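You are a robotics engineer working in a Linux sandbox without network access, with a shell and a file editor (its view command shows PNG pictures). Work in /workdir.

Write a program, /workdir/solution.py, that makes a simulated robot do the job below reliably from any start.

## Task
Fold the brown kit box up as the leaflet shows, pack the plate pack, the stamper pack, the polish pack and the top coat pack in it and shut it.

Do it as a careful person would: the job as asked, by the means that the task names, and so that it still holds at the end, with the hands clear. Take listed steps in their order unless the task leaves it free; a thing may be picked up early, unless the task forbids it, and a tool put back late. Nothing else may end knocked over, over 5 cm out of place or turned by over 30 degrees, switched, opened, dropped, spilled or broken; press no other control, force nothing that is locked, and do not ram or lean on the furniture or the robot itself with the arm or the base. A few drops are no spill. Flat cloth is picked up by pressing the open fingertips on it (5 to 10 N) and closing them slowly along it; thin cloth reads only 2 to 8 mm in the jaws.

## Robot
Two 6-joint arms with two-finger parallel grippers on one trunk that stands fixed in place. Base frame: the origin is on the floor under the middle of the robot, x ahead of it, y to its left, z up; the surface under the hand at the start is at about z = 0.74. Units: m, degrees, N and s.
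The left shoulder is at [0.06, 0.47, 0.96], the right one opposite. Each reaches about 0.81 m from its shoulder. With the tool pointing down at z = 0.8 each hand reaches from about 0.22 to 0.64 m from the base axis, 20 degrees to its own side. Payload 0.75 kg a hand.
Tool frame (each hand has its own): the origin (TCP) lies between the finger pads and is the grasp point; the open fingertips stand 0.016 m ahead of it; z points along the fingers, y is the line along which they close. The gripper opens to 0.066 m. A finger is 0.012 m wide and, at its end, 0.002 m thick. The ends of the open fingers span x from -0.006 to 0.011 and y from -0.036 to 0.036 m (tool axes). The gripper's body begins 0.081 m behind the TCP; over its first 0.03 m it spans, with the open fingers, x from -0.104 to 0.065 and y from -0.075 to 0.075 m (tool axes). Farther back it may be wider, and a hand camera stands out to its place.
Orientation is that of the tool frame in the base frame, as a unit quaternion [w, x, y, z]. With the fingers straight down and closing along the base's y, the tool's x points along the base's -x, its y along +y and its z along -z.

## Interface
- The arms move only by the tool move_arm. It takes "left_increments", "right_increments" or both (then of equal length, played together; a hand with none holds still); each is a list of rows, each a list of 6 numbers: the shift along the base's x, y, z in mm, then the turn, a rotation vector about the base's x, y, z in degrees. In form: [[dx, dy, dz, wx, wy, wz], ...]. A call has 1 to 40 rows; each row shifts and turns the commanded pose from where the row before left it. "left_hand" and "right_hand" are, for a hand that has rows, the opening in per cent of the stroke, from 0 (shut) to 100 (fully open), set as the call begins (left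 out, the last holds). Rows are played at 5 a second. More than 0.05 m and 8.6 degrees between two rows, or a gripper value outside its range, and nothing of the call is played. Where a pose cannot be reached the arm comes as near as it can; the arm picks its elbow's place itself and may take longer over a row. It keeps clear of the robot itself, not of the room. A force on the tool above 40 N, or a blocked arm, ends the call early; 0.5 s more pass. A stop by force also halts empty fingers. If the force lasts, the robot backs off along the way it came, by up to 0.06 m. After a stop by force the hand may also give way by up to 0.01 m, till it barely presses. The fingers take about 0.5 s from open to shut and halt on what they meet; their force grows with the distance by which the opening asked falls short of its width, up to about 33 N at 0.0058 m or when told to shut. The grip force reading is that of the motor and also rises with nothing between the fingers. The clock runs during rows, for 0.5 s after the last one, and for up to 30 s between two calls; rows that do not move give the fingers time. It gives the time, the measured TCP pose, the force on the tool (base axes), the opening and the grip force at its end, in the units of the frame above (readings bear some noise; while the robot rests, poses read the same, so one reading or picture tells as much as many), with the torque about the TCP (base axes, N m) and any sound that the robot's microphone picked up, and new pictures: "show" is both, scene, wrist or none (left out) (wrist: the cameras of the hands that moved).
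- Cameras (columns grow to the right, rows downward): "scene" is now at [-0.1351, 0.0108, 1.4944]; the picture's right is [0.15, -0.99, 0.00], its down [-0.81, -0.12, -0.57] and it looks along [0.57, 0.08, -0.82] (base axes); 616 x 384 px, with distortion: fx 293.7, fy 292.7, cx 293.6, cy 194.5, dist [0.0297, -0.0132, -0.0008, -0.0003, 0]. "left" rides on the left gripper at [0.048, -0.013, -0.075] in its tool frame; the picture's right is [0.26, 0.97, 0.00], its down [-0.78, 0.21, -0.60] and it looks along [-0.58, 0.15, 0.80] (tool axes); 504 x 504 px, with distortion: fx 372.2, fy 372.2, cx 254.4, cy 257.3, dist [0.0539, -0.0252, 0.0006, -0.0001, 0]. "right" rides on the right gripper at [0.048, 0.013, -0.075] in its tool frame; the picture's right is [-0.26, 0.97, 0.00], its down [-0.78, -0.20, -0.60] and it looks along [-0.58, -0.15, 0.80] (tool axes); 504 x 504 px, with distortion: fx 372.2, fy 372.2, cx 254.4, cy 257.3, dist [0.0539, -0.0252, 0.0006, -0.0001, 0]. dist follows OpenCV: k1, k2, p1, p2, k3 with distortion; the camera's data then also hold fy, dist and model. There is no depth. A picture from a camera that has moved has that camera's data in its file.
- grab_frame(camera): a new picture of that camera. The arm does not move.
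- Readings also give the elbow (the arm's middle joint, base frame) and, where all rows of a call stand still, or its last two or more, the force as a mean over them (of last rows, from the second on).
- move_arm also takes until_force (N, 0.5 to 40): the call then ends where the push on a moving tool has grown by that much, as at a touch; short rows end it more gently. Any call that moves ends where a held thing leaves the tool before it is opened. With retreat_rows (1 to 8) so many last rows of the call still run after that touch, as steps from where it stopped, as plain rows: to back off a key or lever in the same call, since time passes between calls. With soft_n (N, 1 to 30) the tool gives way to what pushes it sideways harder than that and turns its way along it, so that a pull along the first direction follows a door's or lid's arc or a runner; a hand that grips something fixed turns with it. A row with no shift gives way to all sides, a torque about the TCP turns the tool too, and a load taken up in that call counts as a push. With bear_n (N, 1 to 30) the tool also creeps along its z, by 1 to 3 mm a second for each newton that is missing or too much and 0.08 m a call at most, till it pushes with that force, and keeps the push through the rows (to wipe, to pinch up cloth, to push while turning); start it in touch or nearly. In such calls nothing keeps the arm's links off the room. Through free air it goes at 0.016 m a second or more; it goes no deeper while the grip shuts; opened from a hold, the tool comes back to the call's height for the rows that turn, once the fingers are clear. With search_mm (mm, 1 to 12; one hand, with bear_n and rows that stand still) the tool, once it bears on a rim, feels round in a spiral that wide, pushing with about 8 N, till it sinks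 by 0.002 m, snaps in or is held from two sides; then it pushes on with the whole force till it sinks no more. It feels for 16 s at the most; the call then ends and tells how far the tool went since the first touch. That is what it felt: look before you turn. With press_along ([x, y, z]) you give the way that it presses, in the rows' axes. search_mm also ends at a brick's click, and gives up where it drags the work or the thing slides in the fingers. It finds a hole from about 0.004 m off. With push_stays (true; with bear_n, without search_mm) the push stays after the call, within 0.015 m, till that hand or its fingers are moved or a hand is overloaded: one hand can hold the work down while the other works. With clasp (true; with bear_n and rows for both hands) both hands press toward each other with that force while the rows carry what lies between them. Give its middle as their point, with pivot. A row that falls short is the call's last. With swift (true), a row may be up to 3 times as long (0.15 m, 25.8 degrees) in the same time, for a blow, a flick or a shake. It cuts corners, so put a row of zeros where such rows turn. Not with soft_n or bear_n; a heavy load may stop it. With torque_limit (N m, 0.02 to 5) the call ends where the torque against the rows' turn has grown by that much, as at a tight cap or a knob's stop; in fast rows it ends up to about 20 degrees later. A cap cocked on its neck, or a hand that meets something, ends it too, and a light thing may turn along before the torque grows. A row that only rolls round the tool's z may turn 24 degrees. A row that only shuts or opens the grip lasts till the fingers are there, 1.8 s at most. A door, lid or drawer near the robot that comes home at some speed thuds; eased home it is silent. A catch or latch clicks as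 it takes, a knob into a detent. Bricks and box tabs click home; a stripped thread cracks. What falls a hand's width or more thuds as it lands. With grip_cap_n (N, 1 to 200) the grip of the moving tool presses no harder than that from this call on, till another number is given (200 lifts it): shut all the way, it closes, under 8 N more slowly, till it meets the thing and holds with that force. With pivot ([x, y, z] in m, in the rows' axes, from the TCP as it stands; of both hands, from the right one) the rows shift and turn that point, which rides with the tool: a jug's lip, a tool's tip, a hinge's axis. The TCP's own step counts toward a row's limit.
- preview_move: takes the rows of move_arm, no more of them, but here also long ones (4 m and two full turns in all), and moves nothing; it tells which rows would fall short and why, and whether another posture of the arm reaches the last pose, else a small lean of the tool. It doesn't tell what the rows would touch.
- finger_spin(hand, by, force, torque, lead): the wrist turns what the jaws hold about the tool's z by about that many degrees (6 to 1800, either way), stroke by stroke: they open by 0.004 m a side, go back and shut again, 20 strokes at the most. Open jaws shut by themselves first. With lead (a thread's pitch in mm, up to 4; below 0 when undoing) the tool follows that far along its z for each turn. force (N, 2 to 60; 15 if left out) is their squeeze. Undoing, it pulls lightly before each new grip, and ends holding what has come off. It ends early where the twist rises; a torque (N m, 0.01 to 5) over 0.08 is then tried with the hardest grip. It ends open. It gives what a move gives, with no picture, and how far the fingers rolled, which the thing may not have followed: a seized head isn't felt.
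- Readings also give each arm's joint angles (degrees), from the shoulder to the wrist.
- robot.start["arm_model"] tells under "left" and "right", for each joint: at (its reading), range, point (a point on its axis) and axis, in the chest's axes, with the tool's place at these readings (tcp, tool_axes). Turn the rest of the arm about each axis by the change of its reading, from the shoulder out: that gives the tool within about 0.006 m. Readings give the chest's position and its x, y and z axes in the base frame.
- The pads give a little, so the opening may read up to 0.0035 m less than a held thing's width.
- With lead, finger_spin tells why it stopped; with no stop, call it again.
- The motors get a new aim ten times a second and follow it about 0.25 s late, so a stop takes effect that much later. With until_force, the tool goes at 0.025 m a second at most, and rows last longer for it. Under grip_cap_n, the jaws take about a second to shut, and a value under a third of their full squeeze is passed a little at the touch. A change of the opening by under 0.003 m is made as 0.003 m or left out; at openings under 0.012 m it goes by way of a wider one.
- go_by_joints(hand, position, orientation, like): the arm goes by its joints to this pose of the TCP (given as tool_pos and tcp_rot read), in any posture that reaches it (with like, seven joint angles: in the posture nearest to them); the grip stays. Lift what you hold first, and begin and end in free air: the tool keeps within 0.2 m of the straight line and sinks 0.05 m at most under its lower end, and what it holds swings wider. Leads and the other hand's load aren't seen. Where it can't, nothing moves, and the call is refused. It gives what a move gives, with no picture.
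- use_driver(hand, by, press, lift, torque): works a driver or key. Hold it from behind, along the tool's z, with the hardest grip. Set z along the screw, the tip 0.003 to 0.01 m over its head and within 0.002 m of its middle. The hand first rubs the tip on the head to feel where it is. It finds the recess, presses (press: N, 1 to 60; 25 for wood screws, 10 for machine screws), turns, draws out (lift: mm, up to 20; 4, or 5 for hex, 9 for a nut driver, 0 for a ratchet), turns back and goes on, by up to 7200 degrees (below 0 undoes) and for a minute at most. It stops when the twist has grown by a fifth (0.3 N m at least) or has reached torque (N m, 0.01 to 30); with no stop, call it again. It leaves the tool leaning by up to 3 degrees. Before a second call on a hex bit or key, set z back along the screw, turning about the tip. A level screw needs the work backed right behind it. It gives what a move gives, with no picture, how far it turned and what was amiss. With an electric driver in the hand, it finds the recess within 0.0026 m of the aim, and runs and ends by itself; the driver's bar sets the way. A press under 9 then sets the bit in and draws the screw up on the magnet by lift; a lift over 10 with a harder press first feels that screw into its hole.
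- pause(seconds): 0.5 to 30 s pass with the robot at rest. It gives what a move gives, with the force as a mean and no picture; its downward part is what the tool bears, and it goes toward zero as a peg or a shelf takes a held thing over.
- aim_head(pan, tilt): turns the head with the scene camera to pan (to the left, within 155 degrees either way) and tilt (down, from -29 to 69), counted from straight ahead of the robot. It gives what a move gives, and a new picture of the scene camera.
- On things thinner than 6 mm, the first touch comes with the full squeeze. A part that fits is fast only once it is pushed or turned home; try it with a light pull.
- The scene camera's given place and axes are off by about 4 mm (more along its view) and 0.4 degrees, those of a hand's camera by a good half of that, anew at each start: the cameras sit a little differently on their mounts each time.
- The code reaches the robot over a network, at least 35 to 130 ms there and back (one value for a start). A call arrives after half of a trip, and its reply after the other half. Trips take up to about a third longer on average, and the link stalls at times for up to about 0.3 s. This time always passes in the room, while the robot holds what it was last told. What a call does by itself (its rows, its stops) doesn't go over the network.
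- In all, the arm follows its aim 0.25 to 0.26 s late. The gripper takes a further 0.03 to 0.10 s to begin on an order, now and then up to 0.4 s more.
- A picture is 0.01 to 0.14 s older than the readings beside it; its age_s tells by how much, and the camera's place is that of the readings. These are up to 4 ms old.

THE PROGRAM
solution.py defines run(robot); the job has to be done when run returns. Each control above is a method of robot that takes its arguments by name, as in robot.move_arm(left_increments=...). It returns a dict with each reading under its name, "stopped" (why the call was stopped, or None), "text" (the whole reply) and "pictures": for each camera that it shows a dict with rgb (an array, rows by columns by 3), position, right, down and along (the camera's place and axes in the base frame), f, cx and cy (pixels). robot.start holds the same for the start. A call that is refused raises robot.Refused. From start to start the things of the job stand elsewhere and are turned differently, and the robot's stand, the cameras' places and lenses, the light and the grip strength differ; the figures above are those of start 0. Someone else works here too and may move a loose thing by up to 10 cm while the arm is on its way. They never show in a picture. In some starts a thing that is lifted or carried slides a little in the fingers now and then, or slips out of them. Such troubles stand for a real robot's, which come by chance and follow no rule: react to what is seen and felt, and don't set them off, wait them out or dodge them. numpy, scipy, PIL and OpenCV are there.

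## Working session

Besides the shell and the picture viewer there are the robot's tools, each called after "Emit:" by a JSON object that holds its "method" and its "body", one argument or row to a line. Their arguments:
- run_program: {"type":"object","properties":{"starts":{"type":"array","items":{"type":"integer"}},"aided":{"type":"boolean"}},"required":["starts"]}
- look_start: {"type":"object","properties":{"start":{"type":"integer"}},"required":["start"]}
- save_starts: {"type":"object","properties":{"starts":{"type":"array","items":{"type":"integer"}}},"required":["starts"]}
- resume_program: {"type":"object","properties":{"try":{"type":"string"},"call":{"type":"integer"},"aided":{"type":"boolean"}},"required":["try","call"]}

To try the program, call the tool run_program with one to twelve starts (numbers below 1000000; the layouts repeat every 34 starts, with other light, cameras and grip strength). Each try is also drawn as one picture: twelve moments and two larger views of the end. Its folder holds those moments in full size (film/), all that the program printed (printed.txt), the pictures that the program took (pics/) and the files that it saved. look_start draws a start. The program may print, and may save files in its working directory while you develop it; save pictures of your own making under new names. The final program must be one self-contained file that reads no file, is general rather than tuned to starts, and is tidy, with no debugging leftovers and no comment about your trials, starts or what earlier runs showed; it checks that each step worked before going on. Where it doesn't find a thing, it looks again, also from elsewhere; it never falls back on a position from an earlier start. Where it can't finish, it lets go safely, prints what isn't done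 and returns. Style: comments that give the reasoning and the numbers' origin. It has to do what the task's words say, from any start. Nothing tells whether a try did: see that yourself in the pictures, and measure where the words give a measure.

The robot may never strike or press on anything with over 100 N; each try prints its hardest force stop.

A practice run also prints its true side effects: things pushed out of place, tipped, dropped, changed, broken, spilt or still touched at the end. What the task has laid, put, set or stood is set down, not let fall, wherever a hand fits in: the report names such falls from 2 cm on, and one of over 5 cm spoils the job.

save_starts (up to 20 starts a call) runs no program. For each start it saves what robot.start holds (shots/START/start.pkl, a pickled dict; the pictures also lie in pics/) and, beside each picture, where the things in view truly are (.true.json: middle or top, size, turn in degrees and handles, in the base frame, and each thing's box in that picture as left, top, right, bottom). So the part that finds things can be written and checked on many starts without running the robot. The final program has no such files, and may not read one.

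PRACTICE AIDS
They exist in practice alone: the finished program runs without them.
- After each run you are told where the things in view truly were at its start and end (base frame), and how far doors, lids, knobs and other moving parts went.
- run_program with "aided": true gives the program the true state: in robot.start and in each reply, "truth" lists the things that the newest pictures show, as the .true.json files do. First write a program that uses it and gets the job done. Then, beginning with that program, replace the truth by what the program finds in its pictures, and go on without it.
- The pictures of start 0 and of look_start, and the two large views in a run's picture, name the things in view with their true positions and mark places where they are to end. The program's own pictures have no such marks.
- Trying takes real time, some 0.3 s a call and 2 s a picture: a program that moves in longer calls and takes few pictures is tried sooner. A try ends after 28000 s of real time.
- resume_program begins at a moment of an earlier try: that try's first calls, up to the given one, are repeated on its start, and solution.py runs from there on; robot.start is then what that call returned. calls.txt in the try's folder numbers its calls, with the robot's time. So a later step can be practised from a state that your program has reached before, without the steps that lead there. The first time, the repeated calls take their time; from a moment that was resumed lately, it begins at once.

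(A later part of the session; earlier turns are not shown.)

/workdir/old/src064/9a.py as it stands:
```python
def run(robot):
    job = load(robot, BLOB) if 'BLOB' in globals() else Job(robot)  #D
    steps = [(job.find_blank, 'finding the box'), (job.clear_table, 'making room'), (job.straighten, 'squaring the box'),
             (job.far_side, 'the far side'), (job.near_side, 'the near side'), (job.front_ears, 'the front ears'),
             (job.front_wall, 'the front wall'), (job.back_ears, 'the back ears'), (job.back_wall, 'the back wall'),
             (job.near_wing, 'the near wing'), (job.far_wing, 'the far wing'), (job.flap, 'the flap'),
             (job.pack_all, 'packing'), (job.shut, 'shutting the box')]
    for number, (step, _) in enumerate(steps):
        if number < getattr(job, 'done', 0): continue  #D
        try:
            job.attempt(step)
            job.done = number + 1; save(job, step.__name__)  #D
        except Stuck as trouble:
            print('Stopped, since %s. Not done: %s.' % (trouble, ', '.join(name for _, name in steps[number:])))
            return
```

```bash
cd /workdir && cat src/7pack.py src/8truth.py src/9a.py
```

```text
# ---------------------------------------------------------------- packing and shutting
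GRIP = 9        # N on a pack, which is a light carton
ASIDE = 0.54    # m to the side, past the reach of the flat blank and of the fingers at its ends
# Each pack's place in the box: mm ahead of its middle, mm to the robot's left, and its turn.
# This leaves room for the fingers between the packs, and for wings and flap along the walls.
BERTHS = {'plate': (0, -32, 0), 'stamper': (-46, 38, 90), 'polish': (46, 38, 90), 'top coat': (0, 38, 90)}


class Job(Folding):
    def spot_pack(self, name, hand=None):
        """The pack's x, y and yaw if a camera has the whole of it in view, else None."""
        camera = hand.name if hand else 'scene'
        found = find_pack(self.survey.view(camera, self.rig.picture(camera))[0], self.white, name)
        note_pack(self, camera, name, found)  #D
        return found[0] if found and found[1] < (2.5 if hand else 3.5) else None

    def locate(self, name):
        """Look for a pack from the head, then with each hand's camera over its half of the table."""
        where = self.spot_pack(name)
        for hand in (self.F, self.L):
            if where is None:
                for x, y in ((0.36, 0.1), (0.3, 0.28), (0.5, 0.28), (0.5, 0.5), (0.3, 0.5)):
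                    self.rig.swing({hand: (np.array([x, y * hand.side, 0.96]), turn(V * rad(20)) @ DOWN)}, rest=2)
                    where = self.spot_pack(name, hand)
                    if where is not None:
                        break
                self.park(hand)
        if where is None:
            raise Stuck('the %s pack is not in sight' % name)
        return where

    def over(self, hand, where, height, back=0):
        """The fingertips so many mm over a pack's place and back toward the camera's side, closing across the pack."""
        place, lengthwise = np.r_[where[:2], TABLE + height / 1000], turn(Z * where[2]) @ U
        away = (place - shoulder(hand.side)) * [1, 1, 0]
        lengthwise *= -np.sign(lengthwise @ away)
        place = place + lengthwise * back / 1000
        # Pointing straight down, the tool reaches 0.57 m from the shoulder; beyond that it has to lean.
        lean = np.arcsin(np.clip((norm((place - shoulder(hand.side))[:2]) - 0.565) / 0.216, 0, 0.7))
        return place, frame(leaning(unit(away), deg(lean)), lengthwise)

    def pick(self, hand, name, where):
        """Shut the fingers on a pack and give its place; None if it is no longer there."""
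        rig, (_, width, height) = self.rig, PACKS[name][0]
        self.use(hand)
        self.approach(hand, self.over(hand, where, 110, 70), STROKE)
        where = self.spot_pack(name, hand)
        if where is None:
            return None
        # A last look from close by, in case somebody has moved it meanwhile.
        self.approach(hand, self.over(hand, where, 65, 25), STROKE, height=65)
        closer = self.spot_pack(name, hand)
        if closer is None or norm(closer[:2] - where[:2]) > 0.015:
            return None
        closer[2] = where[2]
        rig.settle(hand, self.over(hand, closer, height + 12), opening={hand: min(STROKE, width / 1000 + 0.024)})
        rig.move({hand: [self.over(hand, closer, height - 14)]}, speed=0.05, free=False)
        rig.play({hand: [hand.goal]}, free=False, opening={hand: 0}, rest=7, grip_cap_n=GRIP)
        return closer

    def carry(self, name, where, goal, clearance):
        """Move a pack, its underside so many mm over the table. The caller looks whether it has arrived."""
        rig, (_, width, height) = self.rig, PACKS[name][0]
        hand = rig.hands['left' if where[1] > 0 else 'right']

        def holds():
            if abs(hand.gap * 1000 - width) > 4: print('    gap', name, round(hand.gap * 1000, 1))  #D
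            return abs(hand.gap * 1000 - width) < 7

        def bring(place):
            rig.settle(hand, self.over(hand, place, height - 14 + clearance), speed=0.12, spin=50)
            if place is goal and self.box_has_moved():
                raise Stuck('the box has been moved')
            if holds():
                # It may have slid down in the fingers, so the last 9 mm are felt for.
                self.feel_down(hand, self.over(hand, place, height - 14), np.arange(-9, 7, 3))

        where = self.pick(hand, name, where)
        if where is not None:
            try:
                if holds():
                    self.lift(hand, height=height - 14 + clearance)
                    bring(goal)
            except Stuck:
                bring(where)
                raise
            finally:
                rig.play({hand: [hand.goal]}, free=False, opening={hand: min(STROKE, max(hand.gap, width / 1000) + 0.008)},
                         rest=2, grip_cap_n=200)
        self.park(hand)

    def clear_table(self):
        """Set the packs aside by the table's ends, since the box needs the room, and some lie on it."""
        for _ in range(12):
            places = {name: self.locate(name) for name in PACKS}
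            inmost = {name: np.abs(pack_corners(name, *where)[:, 1]).min() for name, where in places.items()}
            name = min(inmost, key=inmost.get)
            if inmost[name] > ASIDE - 0.06:
                self.find_box()
                return
            where = places.pop(name)
            spots = [np.array([x, np.sign(where[1]) * ASIDE, 0]) for x in np.arange(max(0.33, self.edge + 0.09), 0.6, 0.02)]
            self.carry(name, where, max(spots, key=lambda spot: min(
                0.14, *(norm((spot - other)[:2]) for other in places.values()))), 38)
        raise Stuck('the %s pack could not be set aside' % name)

    def pack(self, name):
        box, (u, y, yaw) = self.box, BERTHS[name]
        for _ in range(6):
            self.find_box()
            where = self.locate(name)
            # The wings hang 87 mm from the middle, and the flap's edge swings in to about 82.
            if np.abs(box.local(pack_corners(name, *where))[:, :2]).max() < 81:
                if _: peek(self, 'packed %s %s' % (name, true_pack(self, name)))  #D
                return
            self.carry(name, where, np.r_[box.world((u, y * box.mirror, 0))[:2], box.yaw + rad(yaw)], 72)
        raise Stuck('the %s pack would not go in' % name)

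    def pack_all(self):
        """The tray goes to the middle, where both hands reach into it pointing down."""
        if norm([self.box.x - max(0.36, self.edge + 0.085), self.box.y, 0.1 * self.box.yaw]) > 0.02:
            self.hold_floor((max(0.36, self.edge + 0.085), 0.0))
            self.park(self.F, self.L)
        # The second round only looks whether each still lies there.
        for name in 2 * list(PACKS):
            self.pack(name)

    def raise_lid(self):
        """Lifted by the flap and held so, the lid stays up far enough for the fingers to get under it and push it over."""
        L, rig = self.L, self.rig
        behind = self.edge_poses((0, 96), -V, U, 0, -U)
        self.hold_wall()
        self.moving = carried_by('back')  #D
        self.look_from_end(L)
        place, axes = self.on_flap(0, 70)
        self.approach(L, (place - 0.04 * axes[:, 2], axes), 0.04)
        rig.move({L: [(place, axes)]}, speed=0.05, free=False)
        if not self.pinch(L):
            raise Stuck('the flap is not between the fingers')
        rig.move({L: [self.on_flap(back, 70 - 0.2 * back) for back in np.linspace(0, 48, 6)]}, speed=0.1, free=False)
        rig.wait(CREEP_TIME)
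        rig.move({L: [self.on_flap(back, 68) for back in (36, 24, 12)]}, speed=0.1, free=False)
        self.release(L, 0.04)
        place, axes = L.pose(L.goal)
        rig.move({L: [(place + 0.05 * Z, axes), behind(-275, 130, 20)]}, speed=0.1, free=False)
        peek(self, 'left up')  #D
        rig.move({L: [behind(-262, 12, 50)]}, speed=0.1, opening={L: 0})
        rig.move({L: [behind(-226, 12, 50), self.on_lid(14, 0, 172, 62), self.on_lid(28, 0, 165, 70), self.on_lid(45, 2, 162, 68)]},
                 speed=0.06, free=False)
        if self.measure('back', np.arange(0, 70, 5)) < 30:
            raise Stuck('the lid did not come up')
        rig.move({L: [self.on_lid(*step) for step in ((60, 5, 163, 68), (75, 8, 164, 68), (88, 12, 165, 68),
                                                      (90, 22, 165, 68), (90, 32, 165, 68))]}, speed=0.08, free=False)
        self.box.angle.update(back=88.0, lid=17.0)

    def take_corner(self):
        """One finger goes behind the back wall and the other holds the lid a little over halfway down."""
        L, rig = self.L, self.rig
        behind = self.edge_poses((0, 96), -V, U, 0, -U)
        self.use(L, STROKE, V, behind(0, 0, 66)[1])
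        if not self.pins:
            self.approach(L, behind(-50, 110, 66), STROKE)
        rig.move({L: [self.on_lid(90, 32, 130 if self.pins else 40, 68), self.on_lid(90, 32, 20, 66)]},
                 speed=0.08, free=False, opening={L: STROKE})
        # The finger's back lies level, so it has to be well past the crease before it goes down.
        rig.move({L: [behind(-8, 68, 67), behind(-8, 36, 64), behind(-3, 31, 54), behind(-1, 28, 47)]}, speed=0.04, free=False)
        peek(self, 'corner')  #D

    def tuck_flap(self):
        """One finger takes the lid down by its end, the other bends the flap in past the front wall."""
        F, L, box, rig = self.F, self.L, self.box, self.rig
        at = self.edge_poses((0, 0), V, U, 0, -U)

        def go(v, z, lean, gap, force=0.0, down=0.0):
            """By the upper fingertip's place. Both arms give by some mm, which the push makes up for."""
            middle = np.array([v, z]) - gap / 2 * np.array([np.cos(rad(lean)), np.sin(rad(lean))])
            rig.move({F: [at(*middle, lean)], L: [L.pose(L.goal)]}, speed=0.04, free=False, opening={F: (gap - 2) / 1000},
                     push={F: box.axes @ V * force - down * Z, L: box.axes @ V * -0.7 * force})
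            if z in (100, 79, 53): peek(self, 'at %d %d' % (v, z))  #D

        if self.pins.pop(F.name, None):
            rig.move({F: [(box.world(point), F.pose(F.goal)[1]) for point in ((0, -100, 66), (0, -150, 80))]}, speed=0.06, free=False)
        self.use(F)
        self.approach(F, at(-82, 160, 12), 0.06, height=160)
        go(-51, 112, 12, 62)
        go(-55, 113, 19, 40, 0.3)
        go(-42, 100, 28, 40, 1.5)
        go(-45, 79, 30, 40, 1.5)
        go(-45, 79, 8, 40, 0.5)
        go(-45, 76, 5, 66)
        go(-45, 53, 5, 66, down=2.5)
        rig.wait(CREEP_TIME)
        rig.move({F: [at(-78, 70, 5)], L: [(L.pose(L.goal)[0] + box.axes @ V * 0.015 + 0.01 * Z, L.pose(L.goal)[1])]},
                 speed=0.04, free=False)
        self.park(F, L)

    def shut(self):
        box = self.box
        if box.angle['back'] < 60:
            self.raise_lid()
        self.take_corner()
        self.tuck_flap()
        box.angle.update(back=90.0, flap=88.0)
        self.rig.wait(10)
        if self.measure('lid', np.arange(10, 95, 2)) < 85:
            raise Stuck('the lid sprang open again')

    def attempt(self, step):
        """After a mishap the hands go clear, the box is looked for anew and the step begins again."""
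        for tries_left in (2, 1, 0):
            try:
                if tries_left < 2 and self.box:
                    self.find_box(turns=90)
                return step()
            except Stuck as trouble:
                print('STUCK', trouble); peek(self, 'stuck'); self.rig.picture('left'); self.rig.picture('right')  #D
                self.let_go()
                if not tries_left:
                    raise



import pickle, builtins, time
np.set_printoptions(precision=1,suppress=True,linewidth=200)
def print(*a): builtins.print(*a,file=open("out.txt","a"))
TRUE={}
def log_reply(rig,r):
    pickle.dump([(n,h.q,h.order,h.goal,h.heading,h.push,r[n+'_contact_force'],r[n+'_wrist_torque'],h.hanging(h.q)-h.sag) for n,h in rig.hands.items()],open('joints.pkl','ab'))
    builtins.print(rig.calls,round(r['clock'],1),*[f"{n[0]} {(h.pose()[0]*1000).round(1)} g{((h.pose(h.goal)[0]-h.pose()[0])*1000).round(1)} p{h.push.round(1)} f{felt(h).round(1)} F{r[n+'_contact_force']} gap{h.gap*1000:.1f} {r[n+'_finger_force']}" for n,h in rig.hands.items()],file=open('trace.txt','a'))
    for l in r['text'].split('\n'):
        if l and not l.startswith(('clock','left_','right_','chest','head pan','stops so far','left joints allow','right joints allow')): print('   ',rig.calls,l[:160])
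    log_truth(r)
def log_truth(r):
    if r.get('truth'): TRUE.update({t['name'].replace('brown kit box ',''):t for t in r['truth']}); TRUE['seen']={t['name'].replace('brown kit box ','') for t in r['truth']}
def tname(box,n):
    a,b=('right','left') if box.mirror>0 else ('left','right')
    return {'front':'front wall','top':'wall top','inner':'inner wall','back':'back wall','flap':'lid flap'}.get(n,n.replace('far',a).replace('near',b).replace('wing','lid wing'))
def true_angle(box,n): return TRUE.get(tname(box,n),{}).get('now',0)
def short(n): return ''.join(w[0] for w in n.split()) if ' ' in n else n
def log_fit(s,camera,fit):
    if fit.count<30 or fit.strain>4.5: print('   ',s.rig.calls,'fit',camera,fit.count,round(fit.share,2),'strain',round(fit.strain,1))
LAST={}
def note(job,tag):
    box=job.box; b=TRUE.get('brown kit box'); o=''
    if b: o=f"{b['centre'][0]*1000:.0f} {b['centre'][1]*1000:.0f} {(b['yaw']+90)%180-90:.0f}"+(f" t{b['tilt']}" if b['tilt'] else '')
    print(job.rig.calls,*([f"{job.rig.reply['clock']:.0f}s"] if 'SAVE' in tag else []),tag,' '.join(f"{short(n)}={a:.0f}"+(f"/{true_angle(box,n):.0f}" if b and abs(a-true_angle(box,n))>.5 else '')+('' if tname(box,n) in TRUE.get('seen',()) or not b else '?') for n,a in box.angle.items() if max(abs(a-LAST.get(n,(0,0))[0]),abs(true_angle(box,n)-LAST.get(n,(0,0))[1]))>(.7 if n=='front' else 1.5) and not LAST.update({n:(a,true_angle(box,n))})),*([] if LAST.get('o')==(o:=f'| {box.x*1000:.0f} {box.y*1000:.0f} {deg(box.yaw):.0f} / '+o) else [o])); LAST['o']=o
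def save(job,tag):
    job.rig.picture('scene'); job.rig.wait(.5); note(job,'SAVE '+tag); r=job.rig.robot; rep=job.rig.reply; job.rig.robot=job.rig.reply=None
    def plain(o):
        if isinstance(o,Hand): return ('H',o.name)
        return o
    d=dict(job={k:v for k,v in job.__dict__.items() if k not in('rig','box','survey','F','L')},box=job.box.__dict__,calls=job.rig.calls,hands={n:h.__dict__ for n,h in job.rig.hands.items()},survey={k:v for k,v in job.survey.__dict__.items() if k not in('rig','box')},true=TRUE)
    pickle.dump(d,open(tag+'.pkl','wb')); job.rig.robot,job.rig.reply=r,rep
def load(robot,blob):
    import base64,zlib
    d=pickle.loads(zlib.decompress(base64.b64decode(blob))); job=Job.__new__(Job); job.__dict__.update(d['job']); TRUE.update(d['true'])
    job.rig=Rig(robot); job.rig.reply=robot.start; job.rig.calls=d['calls']; job.box=Box(0,0,0,1); job.box.__dict__.update(d['box'])
    for n,h in d['hands'].items(): job.rig.hands[n].__dict__.update(h)
    job.survey=Survey(job.rig,job.box); job.survey.__dict__.update(d['survey'])
    job.F,job.L=(job.rig.hands[n] for n in (('left','right') if job.box.mirror<0 else ('right','left')))
    return job

PRY=[]
def note_pry(job,hand,at,inward,end=False):
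    t=(hand.pose()[0]-at(0,0,8)[0])*1000@job.box.axes
    PRY.append(f'{t@inward:.1f},{t[2]:.1f}')
    if end: builtins.print(job.rig.calls,'pry',' '.join(PRY[:-1] or PRY),file=open('pry.txt','a')); PRY.clear()
def tag(t): pass

def felt(h):
    J=jacobian(h.side,h.q+h.offset,h.spot)[3:,3:5].T
    return np.linalg.lstsq(J,(STIFFNESS*(h.order+h.hanging(h.q)-h.q))[3:5],rcond=None)[0]
def peek(job,t):
    if job.box: job.rig.picture('scene'); note(job,t)
def true_pack(job,name):
    t=TRUE.get(name+' pack'); b=TRUE.get('brown kit box')
    if not t: return ''
    return f"{(np.array(t['centre'])-b['centre'])*1000} yaw {t['yaw']:.0f} t{t['tilt']}"
def note_pack(job,camera,name,found):
    t=TRUE.get(name+' pack')
    if found is None: print('   ',job.rig.calls,camera,name,'none')
    elif found[1]>(2.8 if camera=='scene' else 1): print('   ',job.rig.calls,camera,name,found[0][:2]*1000,round(deg(found[0][2])),'mis %.1f'%found[1],*([np.r_[(found[0][:2]-t['centre'][:2])*1000,(deg(found[0][2])-t['yaw']+90)%180-90]] if t else []))
def dump(job,name,view):
    v=copy.copy(view); v.rgb=v.rgb.astype(np.uint8); v.level=v.warmth=None
    pickle.dump((name,v.__dict__,job.box.__dict__,{n:true_angle(job.box,n) for n in job.box.angle},job.white),open('dump.pkl','ab'))
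def run(robot):
    job = load(robot, BLOB) if robot.start['clock'] > 1 else Job(robot)  #D
    steps = [(job.find_blank, 'finding the box'), (job.clear_table, 'making room'), (job.straighten, 'squaring the box'),
             (job.far_side, 'the far side'), (job.near_side, 'the near side'), (job.front_ears, 'the front ears'),
             (job.front_wall, 'the front wall'), (job.back_ears, 'the back ears'), (job.back_wall, 'the back wall'),
             (job.near_wing, 'the near wing'), (job.far_wing, 'the far wing'), (job.flap, 'the flap'),
             (job.pack_all, 'packing'), (job.shut, 'shutting the box')]
    for number, (step, _) in enumerate(steps):
        if number < getattr(job, 'done', 0): continue  #D
        try:
            job.attempt(step)
            job.done = number + 1; save(job, step.__name__)  #D
        except Stuck as trouble:
            print('Stopped, since %s. Not done: %s.' % (trouble, ', '.join(name for _, name in steps[number:])))
            return
```

```bash
cd /workdir && cat src/4see.py; sed -n 1,40p src/1kin.py
```

```text
# ---------------------------------------------------------------- seeing
CARD_WARMTH = 0.41      # log(red / blue) of the card less that of the table, in any light


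class View:
    """A picture, and the camera's place and axes as far as they are known."""

    def __init__(self, picture):
        self.place = np.array(picture['position'])
        self.axes = np.array([picture[key] for key in ('right', 'down', 'along')]).T
        self.focal, self.centre = np.array([picture['f'], picture['fy']]), np.array([picture['cx'], picture['cy']])
        self.lens = np.array(picture['dist'], float)
        self.rgb = cv2.GaussianBlur(picture['rgb'].astype(np.float32), (0, 0), 0.8) + 3
        self.level = self.rgb.mean(axis=2)
        self.warmth = np.log(self.rgb[..., 0] / self.rgb[..., 2])

    def nudged(self, error, pivot):
        """The same picture from a camera turned about a pivot and shifted."""
        other, matrix = copy.copy(self), turn(error[:3])
        other.place, other.axes = pivot + matrix @ (self.place - pivot) + error[3:], matrix @ self.axes
        return other

    def project(self, places):
        seen = (places - self.place) @ self.axes
        x, y = np.moveaxis(np.clip(seen[..., :2] / np.maximum(seen[..., 2:], 0.005), -1.3, 1.3), -1, 0)
        k1, k2, p1, p2, _ = self.lens
        r2 = x * x + y * y
        scale = 1 + k1 * r2 + k2 * r2 * r2
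        return self.centre + self.focal * np.stack([x * scale + 2 * p1 * x * y + p2 * (r2 + 2 * x * x),
                                                    y * scale + 2 * p2 * x * y + p1 * (r2 + 2 * y * y)], -1)

    def rays(self, pixels):
        flat = cv2.undistortPoints(((pixels - self.centre) / self.focal).reshape(-1, 1, 2), np.eye(3), self.lens)
        return np.c_[flat[:, 0], np.ones(len(flat))] @ self.axes.T

    def inside(self, pixels, margin=2):
        return np.all((pixels > margin) & (pixels < np.array(self.level.shape[::-1]) - 1 - margin), axis=-1)


def sample(image, pixels):
    return map_coordinates(image, [pixels[..., 1], pixels[..., 0]], order=1, mode='nearest')


def rim_of(outline, step=4.0):
    """Points along a convex outline, each with its edge's direction and outward normal."""
    corners = np.c_[outline, np.zeros(len(outline))]
    rows = []
    for start, end in zip(corners, np.roll(corners, -1, axis=0)):
        count, along = int(norm(end - start) / step), unit(end - start)
        out = np.cross(along, Z) * np.sign(np.cross(along, Z) @ (start - corners.mean(axis=0)))
        rows += [(start + (end - start) * (k + 0.5) / count, along, out) for k in range(count)]
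    return np.array(rows)


RIMS = {name: rim_of(panel[3]) for name, panel in PANELS.items()}
HULLS = {name: ConvexHull(panel[3]).equations for name, panel in PANELS.items()}


def meets(box, origin, rays, names=PANELS, margin=0.0):
    """For each ray, how many of its lengths off it first meets one of the panels."""
    origin, rays = box.local(origin), rays @ box.axes * 1000
    first = np.full(len(rays), np.inf)
    for name in names:
        matrix, shift = box.placing(name)
        start, way = (origin - shift) @ matrix, rays @ matrix
        far = (CARD / 2 - start[2]) / (way[:, 2] + 1e-12)
        flat = start[:2] + way[:, :2] * far[:, None]
        hit = (far > 0) & np.all(flat @ HULLS[name][:, :2].T + HULLS[name][:, 2] < margin, axis=1)
        first = np.where(hit, np.minimum(first, far), first)
    return first


def silhouette(box, view, skip=()):
    """The rim points that stand against the table: {panel: flat points}, and their normals in the picture."""
    points, normals, beyond = {}, [], []
    for name in PANELS:
        matrix, shift = box.placing(name)
        rim = RIMS[name] @ matrix.T
        sight = rim[:, 0] + shift - box.local(view.place)
        across = np.cross(sight, rim[:, 1])
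        across *= (np.sign(np.sum(across * rim[:, 2], axis=1)) / norm(across, axis=1))[:, None]
        # Of the card's two faces, the one whose edge lies farther out makes the outline.
        flat = RIMS[name][:, 0] + np.outer(across @ matrix[:, 2] > 0, Z * CARD)
        places = flat @ matrix.T + shift
        pixels = view.project(box.world(places))
        along = view.project(box.world(places + rim[:, 1])) - pixels
        normal = along[:, ::-1] * [1, -1] / (norm(along, axis=1)[:, None] + 1e-9)
        normal *= np.sign(np.sum(normal * (view.project(box.world(places + across)) - pixels), axis=1))[:, None]
        keep = view.inside(pixels) & (name not in skip)
        points[name] = flat[keep]
        normals.append(normal[keep])
        beyond.append((places + across * norm(sight, axis=1)[:, None] * 4 / view.focal[0])[keep])
    free = np.isinf(meets(box, view.place, box.world(np.vstack(beyond)) - view.place, margin=1.5))
    parts = np.split(free, np.cumsum([len(part) for part in points.values()]))
    return {name: flat[part] for (name, flat), part in zip(points.items(), parts)}, np.vstack(normals)[free]


def card_edges(view, pixels, normals, reach):
    """How far along each normal card gives way to table, and whether it does."""
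    steps = np.arange(-reach - 4, reach + 4.1, 0.5)
    lines = pixels[:, None] + steps[:, None] * normals[:, None]
    warmth, level = sample(view.warmth, lines), sample(view.level, lines)
    drop = warmth[:, 2:-10] - warmth[:, 10:-2]
    # The table is half as bright again as the card; the black arms are far darker than either.
    ratio = level[:, 12:] / level[:, :-12]
    slope = (warmth[:, 4:-8] - warmth[:, 8:-4]) * ((drop > 0.45 * CARD_WARMTH) & (ratio > 0.8) & (ratio < 3.2)
                                                   & view.inside(lines[:, 6:-6]))
    steps = steps[6:-6]
    best = np.argmax(slope * (1 - 0.4 * np.abs(steps) / reach), axis=1)
    near = slope * (np.abs(steps - steps[best][:, None]) < 1.6)
    found = (near.max(axis=1, initial=0) > 0) & (np.abs(steps[best]) < reach)
    return (near ** 2 @ steps) / (np.sum(near ** 2, axis=1) + 1e-9), found


class Fit:
    """Lays the model's outline on a picture by moving the camera, the box and its creases.

    `doubt` is the covariance of the camera's turn and shift and of the box's x, y and yaw;
    `creases` gives the deviation in degrees of those creases that may have moved.
    """

    def __init__(self, view, box, doubt, creases, reach, skip=()):
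        prior = block_diag(doubt, np.diag(np.square(list(creases.values()), dtype=float)))
        root = np.linalg.cholesky(prior)

        def state(x):
            values, moved = root @ x, copy.deepcopy(box)
            moved.x, moved.y, moved.yaw = np.array([box.x, box.y, box.yaw]) + values[6:9]
            for name, change in zip(creases, values[9:]):
                moved.angle[name] += change
            return view.nudged(values[:6], view.place), moved

        def outline(x, points):
            seen, moved = state(x)
            return seen.project(moved.world(np.vstack([moved.on(name, flat) for name, flat in points.items()])))

        x, weight = np.zeros(len(prior)), np.eye(len(prior))
        self.count, self.share = 0, 0.0
        for span in [r for r in (60, 60, 40, 40, 28, 20, 14, 9, 6) if r <= reach] + [4, 3, 3]:
            points, normals = silhouette(state(x)[1], state(x)[0], skip)
            pixels = outline(x, points)
            misses, found = card_edges(view, pixels, normals, span)
            if found.sum() < 8:
                self.count = 0
                break
            slope = np.stack([np.sum((outline(x + 1e-4 * step, points) - pixels) * normals, axis=1)[found] / 1e-4
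                              for step in np.eye(len(x))], axis=1)
            change, noise = np.zeros(len(x)), max(0.7, span / 6)
            for _ in range(8):
                left = misses[found] - slope @ change
                # Neighbouring points share their errors, so six count as one.
                trust = 1 / (noise ** 2 + left ** 2) / 6
                weight = slope.T @ (slope * trust[:, None]) + np.eye(len(x))
                change = np.linalg.solve(weight, slope.T @ (trust * misses[found]) - x)
            x = x + change
            self.count, self.share = int(np.sum(np.abs(left) < 1.5)), np.sum(np.abs(left) < 1.5) / len(found)
        self.view, self.box = state(x)
        self.change, self.strain = (root @ x)[:9], norm(x)
        self.doubt = (root @ np.linalg.inv(weight) @ root.T)[:9, :9]


class Survey:
    """Where the box, the cameras and the arms truly are, with one covariance for all.

    The state holds the box's x, y and yaw, the scene camera's turn and shift, and for each
    arm its joint offsets, the shift of its base and that of its camera on the mount.
    """
    BOX, SCENE, ARM = slice(0, 3), slice(3, 9), {'left': slice(9, 21), 'right': slice(21, 33)}

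    def __init__(self, rig, box):
        self.rig, self.box = rig, box
        self.scene = np.zeros(6)
        arm = np.r_[rad([0.8, 0.8, 0.8, 3, 3, 3]), [0.012] * 3, 0.0015, 0.0015, 0.003]
        self.doubt = np.diag(np.r_[0.01, 0.01, 0.05, [rad(0.45)] * 3, [0.004] * 3, arm, arm] ** 2)

    def loosen(self, shift, yaw):
        """The box may have moved by so many mm and degrees."""
        self.doubt[self.BOX, self.BOX] += np.diag([shift / 1000, shift / 1000, rad(yaw)]) ** 2

    def view(self, camera, picture):
        """The picture from the camera's true place, and how that place hangs on the state."""
        view, slope = View(picture), np.zeros((9, len(self.doubt)))
        slope[6:, self.BOX] = np.eye(3)
        if camera == 'scene':
            slope[:6, self.SCENE] = np.eye(6)
            return view.nudged(self.scene, view.place), slope
        hand = self.rig.hands[camera]
        (read, read_axes), (place, axes) = forward(hand.side, hand.q), forward(hand.side, hand.q + hand.offset)
        slope[:6, self.ARM[camera]] = np.c_[jacobian(hand.side, hand.q + hand.offset, (view.place - read) @ read_axes),
                                            np.vstack([np.zeros((3, 6)), np.c_[np.eye(3), axes]])]
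        error = np.r_[turn_between(read_axes, axes), place + hand.shift + axes @ hand.mount - read]
        return view.nudged(error, read), slope

    def learn(self, slope, prior, change, posterior):
        gain = self.doubt @ slope.T @ np.linalg.inv(prior)
        self.doubt = self.doubt + gain @ (posterior - prior) @ gain.T
        step = gain @ change
        self.box.x, self.box.y, self.box.yaw = np.array([self.box.x, self.box.y, self.box.yaw]) + step[self.BOX]
        self.scene = self.scene + step[self.SCENE]
        for name, hand in self.rig.hands.items():
            offset, shift, mount = np.split(step[self.ARM[name]], [6, 9])
            hand.offset, hand.shift, hand.mount = hand.offset + offset, hand.shift + shift, hand.mount + mount

    def see(self, camera, picture, creases=None, reach=14, skip=()):
        """Refine the state from a picture; None if the box isn't where it was expected."""
        view, slope = self.view(camera, picture)
        own = [rad(0.03)] * 3 + [0.0003] * 3 if camera == 'scene' else [rad(0.25)] * 3 + [0.0008] * 3
        prior = slope @ self.doubt @ slope.T + np.diag(np.r_[own, 1e-5, 1e-5, 1e-5] ** 2)
        folded = {name: 3.0 for name, angle in self.box.angle.items() if angle > 2 and name not in skip}
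        fit = Fit(view, self.box, prior, {**folded, **(creases or {})}, reach, skip)
        log_fit(self, camera, fit)  #D
        if fit.count < 30 or fit.strain > 7:
            return None
        self.learn(slope, prior, fit.change, fit.doubt)
        self.box.angle.update({name: fit.box.angle[name] for name in creases or ()})
        return fit

    def touched(self, hand, height):
        """The fingertip rests on something so many mm above the table."""
        place, axes = hand.pose()
        slope = np.zeros((1, len(self.doubt)))
        slope[0, self.ARM[hand.name]] = np.r_[jacobian(hand.side, hand.q + hand.offset, hand.spot)[5], Z, 0, 0, 0]
        miss = TABLE + height / 1000 + 0.005 * abs(axes[2, 0]) - place[2]
        prior = slope @ self.doubt @ slope.T
        share = prior / (prior + 0.001 ** 2)
        if abs(miss) < 3 * np.sqrt(prior[0, 0]) + 0.003:
            self.learn(slope, prior, share[0] * miss, prior * (1 - share))


def table_grid(step):
    """Places on the table's plane, in rows along x and columns along y."""
    x, y = np.meshgrid(np.arange(0.1, 0.85, step), np.arange(-0.75, 0.75, step), indexing='ij')
    return np.stack([x, y, np.full_like(x, TABLE)], axis=-1)


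def table_colour(view):
    """The table fills most of the scene picture's middle, and is its brightest part."""
    colours = view.rgb[tuple(np.clip(view.project(table_grid(0.01)[25:45, 20:130]), 0, [615, 383]).astype(int).T[::-1])]
    colours = colours.reshape(-1, 3)
    level = colours.sum(axis=1)
    return np.median(colours[level > np.percentile(level, 60)], axis=0)


def cardness(view, white):
    """+1 on card, -1 on the table, 0 on what hides them."""
    tint = np.log(view.rgb / white)
    warmth, green = tint[..., 0] - tint[..., 2], tint[..., 1] - (tint[..., 0] + tint[..., 2]) / 2
    lit = view.level > 0.3 * white.mean()
    card = lit & (np.abs(warmth - 1.1 * CARD_WARMTH) < 0.22) & (np.abs(green) < 0.12)
    table = (view.level > 0.5 * white.mean()) & (np.abs(warmth) < 0.18) & (np.abs(green) < 0.08)
    return card.astype(np.float32) - table


def search(view, white, box, yaws, bonus=0.0):
    """Where the box, folded as it is, best matches the scene picture: score, x, y, yaw.

    A bonus for its last known place keeps an arm that hides part of it from misleading the search.
    """
    step, half = 0.004, 100
    grid = table_grid(step)
    pixels = view.project(grid)
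    seen = np.pad(sample(cardness(view, white), pixels) * view.inside(pixels), half)
    best = (-np.inf,)
    for yaw in yaws:
        trial, shape = copy.copy(box), np.zeros((2 * half + 1,) * 2, np.float32)
        trial.yaw = yaw
        for name, panel in PANELS.items():
            sight = trial.world(trial.on(name, np.c_[panel[3], np.zeros(len(panel[3]))])) - view.place
            shadow = view.place + sight * (TABLE - view.place[2]) / sight[:, 2:]
            cv2.fillPoly(shape, [np.round((shadow[:, 1::-1] - [box.y, box.x]) / step + half).astype(np.int32)], 1)
        # Card inside the outline and table in a band round it both count for a match.
        shape -= 2 * (cv2.dilate(shape, np.ones((9, 9))) - shape)
        score = cv2.matchTemplate(seen, shape, cv2.TM_CCORR) / np.abs(shape).sum()
        score += bonus * (np.hypot(norm(grid[..., :2] - [box.x, box.y], axis=-1), 0.15 * (yaw - box.yaw)) < 0.012)
        at = np.unravel_index(score.argmax(), score.shape)
        best = max(best, (score[at], *grid[at][:2], yaw))
    return best


# The packs: length, width and height in mm, and the hue of their print in degrees.
PACKS = {'plate': ((125, 55, 18), 303), 'stamper': ((60, 32, 26), 212),
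         'polish': ((70, 28, 26), 163), 'top coat': ((70, 28, 26), 0)}


def pack_corners(name, x, y, yaw):
    unit_box = np.array([(a, b, c) for c in (0, 1) for a, b in ((-0.5, -0.5), (0.5, -0.5), (0.5, 0.5), (-0.5, 0.5))])
    return unit_box * PACKS[name][0] / 1000 @ turn(Z * yaw).T + [x, y, TABLE]


def pack_pixels(view, white, name):
    """The largest patch of the pack's hue that lies over the table."""
    red, green, blue = np.moveaxis(np.log(view.rgb / white), -1, 0)
    colour = (red - green + 1.155j * ((red + green) / 2 - blue)) * np.exp(-1j * rad(PACKS[name][1]))
    mask = (np.abs(colour) > 0.3) & (np.abs(np.angle(colour)) < rad(24)) & (view.level > 0.16 * white.mean())
    mask = cv2.morphologyEx(mask.astype(np.uint8), cv2.MORPH_OPEN, np.ones((2, 2)))
    # The white lettering splits the patch, so pieces a few pixels apart count as one.
    count, labels = cv2.connectedComponents(cv2.dilate(mask, np.ones((7, 7))))
    best = np.zeros((0, 2))
    for label in range(1, count):
        pixels = np.argwhere((labels == label) & (mask > 0))[:, ::-1] - 0.5
        ray = view.rays(pixels.mean(axis=0))[0]
        x, y, _ = view.place + ray * (TABLE + 0.012 - view.place[2]) / ray[2]
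        if ray[2] < 0 and 0.15 < x < 0.85 and abs(y) < 0.75 and len(pixels) > len(best):
            best = pixels
    return best


def find_pack(view, white, name):
    """The x, y and yaw at which the pack's outline matches its patch, and the misfit in mm; or None."""
    pixels = pack_pixels(view, white, name)
    if len(pixels) < 25:
        return None
    ways = np.array([np.cos(rad(np.arange(0, 360, 10))), np.sin(rad(np.arange(0, 360, 10)))])
    extent = (pixels @ ways).max(axis=0)
    ray = view.rays(pixels.mean(axis=0))[0]
    far = (TABLE + 0.012 - view.place[2]) / ray[2]

    def misses(state):
        """Blur makes the patch a little larger or smaller all round; the last unknown is by how much."""
        return np.r_[(view.project(pack_corners(name, *state[:3])) @ ways).max(axis=0) + state[3] - extent, state[3]]

    fit = min((least_squares(misses, [*(view.place + ray * far)[:2], yaw, 0], x_scale=[0.002, 0.002, 0.1, 1])
               for yaw in rad([0, 60, 120])), key=lambda result: result.cost)
    return fit.x[:3], 1000 * far / view.focal[0] * np.sqrt(np.mean(fit.fun ** 2))


import copy
import re

import cv2
import numpy as np
from scipy.linalg import block_diag
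from scipy.ndimage import map_coordinates
from scipy.optimize import least_squares
from scipy.spatial import ConvexHull
from scipy.spatial.transform import Rotation

rad, deg, norm = np.radians, np.degrees, np.linalg.norm
U, V, Z = np.eye(3)
TABLE = 0.74
SIDE = {'left': 1.0, 'right': -1.0}


def turn(vector):
    return Rotation.from_rotvec(vector).as_matrix()


def turn_between(start, end):
    return Rotation.from_matrix(end @ start.T).as_rotvec()


def unit(vector):
    return np.asarray(vector, float) / norm(vector)


def frame(along, camera_side):
    """Tool axes with the fingers along one direction and the camera toward another."""
    z = unit(along)
    x = unit(camera_side - z * (camera_side @ z))
    return np.c_[x, np.cross(z, x), z]


# ---------------------------------------------------------------- arm geometry
# Link lengths and joint ranges are those of robot.start['arm_model'].
UPPER_ARM = np.array([0.05955, 0, 0.3])
FOREARM, WRIST_TO_TCP = 0.3, 0.1998
```

```bash
cd /workdir && grep -n "def crease_top" -A48 old/src064/6fold.py; for d in runs/064_*; do echo == $d; grep -n -A22 "SAVE front_ears" $d/out.txt | cut -c1-150; done
```

```text
94:    def crease_top(self):
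95-        """Crease the wall top while the front wall still lies on the table.
96-
97-        The upright wall has no stop behind it, and would give before this crease does.
98-        Pushed along the table at the raised edge, the card buckles at the wall top instead.
99-        """
100-        F, rig = self.F, self.rig
101-        at = self.edge_poses((0, -148), V, U, 0, -U)
102-        self.moving = carried_by('front')  #D
103-        for _ in self.prying(F, self.L, self.edge_poses((0, -201), V, U, 0, -U), -V):
104-            peek(self, 'pried')  #D
105-            rig.move({F: [at(-48, 22, 35), at(-42, 18, 40)]}, speed=0.04, free=False)
106-            peek(self, 'under')  #D
107-            rig.move({F: [at(-45, 16, 5), at(-38, 25, 3), at(-27, 36, 3), at(-14, 43, 5)]}, speed=0.04, free=False,
108-                     push={F: self.box.axes @ V * 2})
109-            peek(self, 'buckled')  #D
110-            rig.move({F: [at(5, 43, 10)]}, speed=0.04, free=False)
111-            rig.wait(5)
112-            peek(self, 'held')  #D
113-            rig.move({F: [at(-12, 39, 15), at(-24, 32, 35), at(-36, 26, 35)]}, speed=0.04, free=False)
114-            self.brace(self.L, 0 * V)
115-            if self.measure('top', np.arange(0, 90, 5)) > 25:
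116-                self.box.angle['top'] = 52.0
117-                return
118-
119-    def raise_front(self):
120-        """Lift the wall a little by the inner wall, get one finger behind it and push it up to the ears."""
121-        F, rig, box = self.F, self.rig, self.box
122-        at = self.edge_poses((0, -94.6), V, U, 0, -U)
123-
124-        def on_inner(front, top):
125-            """The fingertips halfway down the inner wall, along it."""
126-            point = box.on('inner', (0, -175, 0), {'front': front, 'top': top, 'inner': 0})
127-            return at(point[1] + 94.6, point[2], 90 - front - top)
128-
129-        def behind(angle, radius, lean):
130-            c, s = np.cos(rad(angle)), np.sin(rad(angle))
131-            return at(-radius * c - 2 * s, radius * s - 2 * c, lean)
132-
133-        self.use(F)
134-        rig.move({F: [on_inner(0, 52)]}, speed=0.04, free=False)
135-        rig.play({F: [F.goal]}, free=False, opening={F: 0}, rest=5, grip_cap_n=8)
136-        rig.move({F: [on_inner(front, 50) for front in (15, 30, 45, 60)]}, speed=0.04, free=False, rest=5)
137-        peek(self, 'lifted')  #D
138-        rig.move({F: [on_inner(45, 48), on_inner(30, 48)]}, speed=0.04, free=False)
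139-        rig.play({F: [F.goal]}, free=False, opening={F: STROKE}, rest=3, grip_cap_n=200)
140-        peek(self, 'dropped')  #D
141-        self.use(F, STROKE, -V, at(0, 0, 0)[1])
142-        rig.move({F: [at(-75, 35, 35), at(-62, 14, 50), behind(24, 43, 58)]}, speed=0.04, free=False)
== runs/064_start0
17:288 422s SAVE front_ears 
18-316 pried front=0/3 top=0/9 inner=0/9 | 415 -97 1 / 404 -98 2
19-318 under front=0 top=0 inner=0/1
20-320 buckled 
21-323 held  | 415 -97 1 / 404 -99 2
22-326 measured top top=2/0 | 415 -95 1 / 404 -99 2
23-344 pried front=0/4 top=2/7 inner=0/7 | 415 -94 1 / 405 -98 1
24-346 under front=0/7 top=2/5 inner=0/4
25-348 buckled front=0/12 top=2/24 inner=0/42 | 415 -94 1 / 405 -98 2
26-351 held front=0/12 top=2/26 inner=0/62 | 415 -94 1 / 406 -98 2
27-354 measured top front=0/1 top=42/12 inner=0/34 | 416 -93 2 / 406 -98 2
28-356 501s SAVE creased top=52/12
29-360 lifted front=0/56 top=52/16 inner=0/39 | 416 -93 2 / 407 -97 2
30-363 dropped front=0/26 top=52/12 inner=0/34
31-366 raising front=0/59
32-368 raising front=0/75
33-369 measured front front=75 top=40/12 | 417 -93 2 / 407 -97 2
34-372 stop -0.6 front=75/88
35-379 to 55 f0.1 top=40/17 inner=0/46
36-383 to 90 f-0.5 top=40/25 inner=0/74 ffe=90
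37-389 to 130 f-1.1 front=75/90 top=40/23 inner=0/105 fs=82/85 | 417 -93 2 / 407 -96 2
38-    390 stopped in row 2 (right hand): the held thing left the tool; the commanded pose is now the measured one
39-395 to 160 f-2.0 top=40/39 inner=0/120 fs=82/87 ns=82/87 | 417 -93 2 / 408 -96 2
== runs/064_start11
19:364 528s SAVE front_ears 
20-368 found 0.67  | 442 96 -4 / 422 93 -4
21-372 found 0.67  | 441 97 -4 / 421 93 -4
22-376 found 0.67  | 440 98 -4 / 419 93 -4
23-404 pried front=0/2 top=0/9 inner=0/9 | 436 99 -3 / 420 88 -4
24-406 under front=0 top=0 inner=0
25-408 buckled 
26-411 held 
27-414 measured top top=51/0 | 439 96 -3 / 420 88 -4
28-416 586s SAVE creased 
29-420 lifted 
30-423 dropped 
31-426 raising 
32-428 raising 
33-429 measured front front=1/-0 top=40/0 | 439 94 -3 / 420 88 -4
34-STUCK the front wall did not come up
35-430 stuck 
36-Stopped, since the front wall did not come up. Not done: the front wall, the back ears, the back wall, the near wing, the far wing, the flap, packi
== runs/064_start16
18:321 460s SAVE front_ears 
19-350 pried front=0/4 top=0/11 inner=0/10 | 423 102 -1 / 411 100 -1
20-352 under front=0/8 top=0/5 inner=0/4
21-354 buckled front=0/12 top=0/50 inner=0/15
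22-357 held top=0/70 inner=0/13
23-360 measured top front=0/1 top=44/38 inner=0/3 | 425 100 -1 / 411 101 -1
24-362 506s SAVE creased top=52/38
25-366 lifted front=0/59 top=52/46 inner=0/5 | 425 100 -1 / 411 100 -1
26-369 dropped front=0/27 top=52/39 inner=0/3
27-372 raising front=0/65
28-374 raising front=0/80
29-375 measured front front=83/80 top=40/38
30-378 stop 0.1 front=83/91 nfe=90/92
31-388 to 55 f-0.5 front=83/88 top=40/50 inner=0/6 nfe=90/89
32-395 to 90 f-0.5 top=40/77 inner=0/12 fs=82/87 nfe=90/92
33-399 to 130 f-0.5 top=40/99 inner=0/26 fs=82/90 ffe=90 ns=82/90 nfe=90
34-    401 stopped in row 2 (left hand): the held thing left the tool; the commanded pose is now the measured one
35-405 to 160 f-1.1 front=83/90 top=40/101 inner=0/59 | 425 100 -1 / 411 101 -1
36-    409 heard: click, click
37-410 wiped 5.8 5.7 [-90.9  12.4] front=83/90 top=40/88 inner=0/92 | 425 100 -1 / 410 101 -1
38-416 569s SAVE front_wall front=90 top=90/88 inner=90/92 fs=90 ns=90 | 425 100 -1 / 410 100 -1
39-450 held fbe=0/159 | 395 23 3 / 384 21 4
40-456 ear fbe 95/94 dip 0.07 fbe=90/94
== runs/064_start2
20:351 519s SAVE front_ears 
21-375 pried front=0/4 top=0/6 inner=0/6 | 429 94 -1 / 416 93 -1
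22-377 under front=0/8
23-379 buckled front=0/12 top=0/50 inner=0/16
24-382 held top=0/72 inner=0/13 | 429 94 -1 / 417 93 -2
25-385 measured top front=0/1 top=44/40 inner=0/4 | 430 93 -1 / 417 93 -2
26-387 563s SAVE creased top=52/40
27-391 lifted front=0/59 top=52/46 | 430 93 -1 / 417 92 -2
28-394 dropped front=0/28 top=52/40
29-397 raising front=0/66
30-399 raising front=0/82
31-400 measured front front=85/82 top=40
32-403 stop -0.4 front=85/91 ffe=90/99 nfe=90/98
33-411 to 55 f-0.0 front=85/89 top=40/48 inner=0/7 ffe=90/92 nfe=90/92
34-415 to 90 f-0.7 top=40/75 inner=0/13 fs=82/87 ffe=90/94 ns=82/87 | 430 93 -1 / 418 92 -2
35-419 to 130 f-0.6 top=40/99 inner=0/26 fs=82/90 ffe=90 ns=82/90 nfe=90
36-422 to 160 f-1.5 front=85/90 top=40/101 inner=0/61
37-427 wiped 13.2 12.7 [-87.2  12.1] front=85/89 top=40/82 inner=0/88 | 430 93 -1 / 417 92 -1
38-432 wiped 5.7 5.7 [-91.6  12.2] top=40/76 inner=0/104 | 430 93 -1 / 416 93 0
39-438 wiped 5.7 5.7 [-91.7  13.7] top=40/74 inner=0/106
40-    443 heard: click, click
41-444 wiped 5.3 5.7 [-91.8   8.4] top=40/88 inner=0/92 | 430 93 -1 / 416 94 0
42-450 644s SAVE front_wall front=90 top=90/87 inner=90/92 fs=90 ns=90
== runs/064_start7
15:278 414s SAVE front_ears 
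16-317 pried front=0/4 top=0/9 inner=0/9 | 423 99 -2 / 416 92 -3
17-319 under front=0/8 top=0/5 inner=0/5
18-321 buckled front=0/13 top=0/45 inner=0/15
19-324 held front=0/14 top=0/69 inner=0/11
20-327 measured top front=0/1 top=43/38 inner=0/1 | 424 97 -3 / 416 92 -3
21-329 470s SAVE creased top=52/38
22-333 lifted front=0/56 top=52/49 inner=0/4 | 424 97 -3 / 416 91 -3
23-336 dropped front=0/26 top=52/38 inner=0/1
24-339 raising front=0/62
25-341 raising front=0/76 | 424 97 -3 / 417 91 -3
26-342 measured front front=80/76 top=40/38
27-345 stop -0.3 front=80/88
28-353 to 55 f0.1 front=80/86 top=40/51 inner=0/5 | 424 97 -3 / 417 90 -3
29-359 to 90 f-1.0 top=40/77 inner=0/11 fs=82/87 ffe=90/95 ns=82/87
30-365 to 130 f-1.0 front=80/88 top=40/96 inner=0/33 fs=82/91 ffe=90/91 ns=82/90
31-368 to 160 f-2.0 front=80/89 top=40/100 inner=0/63 ffe=90
32-373 wiped 5.5 5.7 [-88.1   9.7] top=40/84 inner=0/96 fs=82/89 | 424 97 -3 / 417 90 -2
33-379 wiped 5.7 5.7 [-88.   15.5] 
34-385 wiped 5.7 5.7 [-88.   16.5] top=40/86 inner=0/94
35-    390 heard: click, click
36-391 wiped 5.5 5.9 [-88.8   6.2] top=40/88 inner=0/92 | 424 97 -3 / 417 91 -2
37-397 550s SAVE front_wall front=90 top=90/88 inner=90/92 fs=90 ns=90
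```

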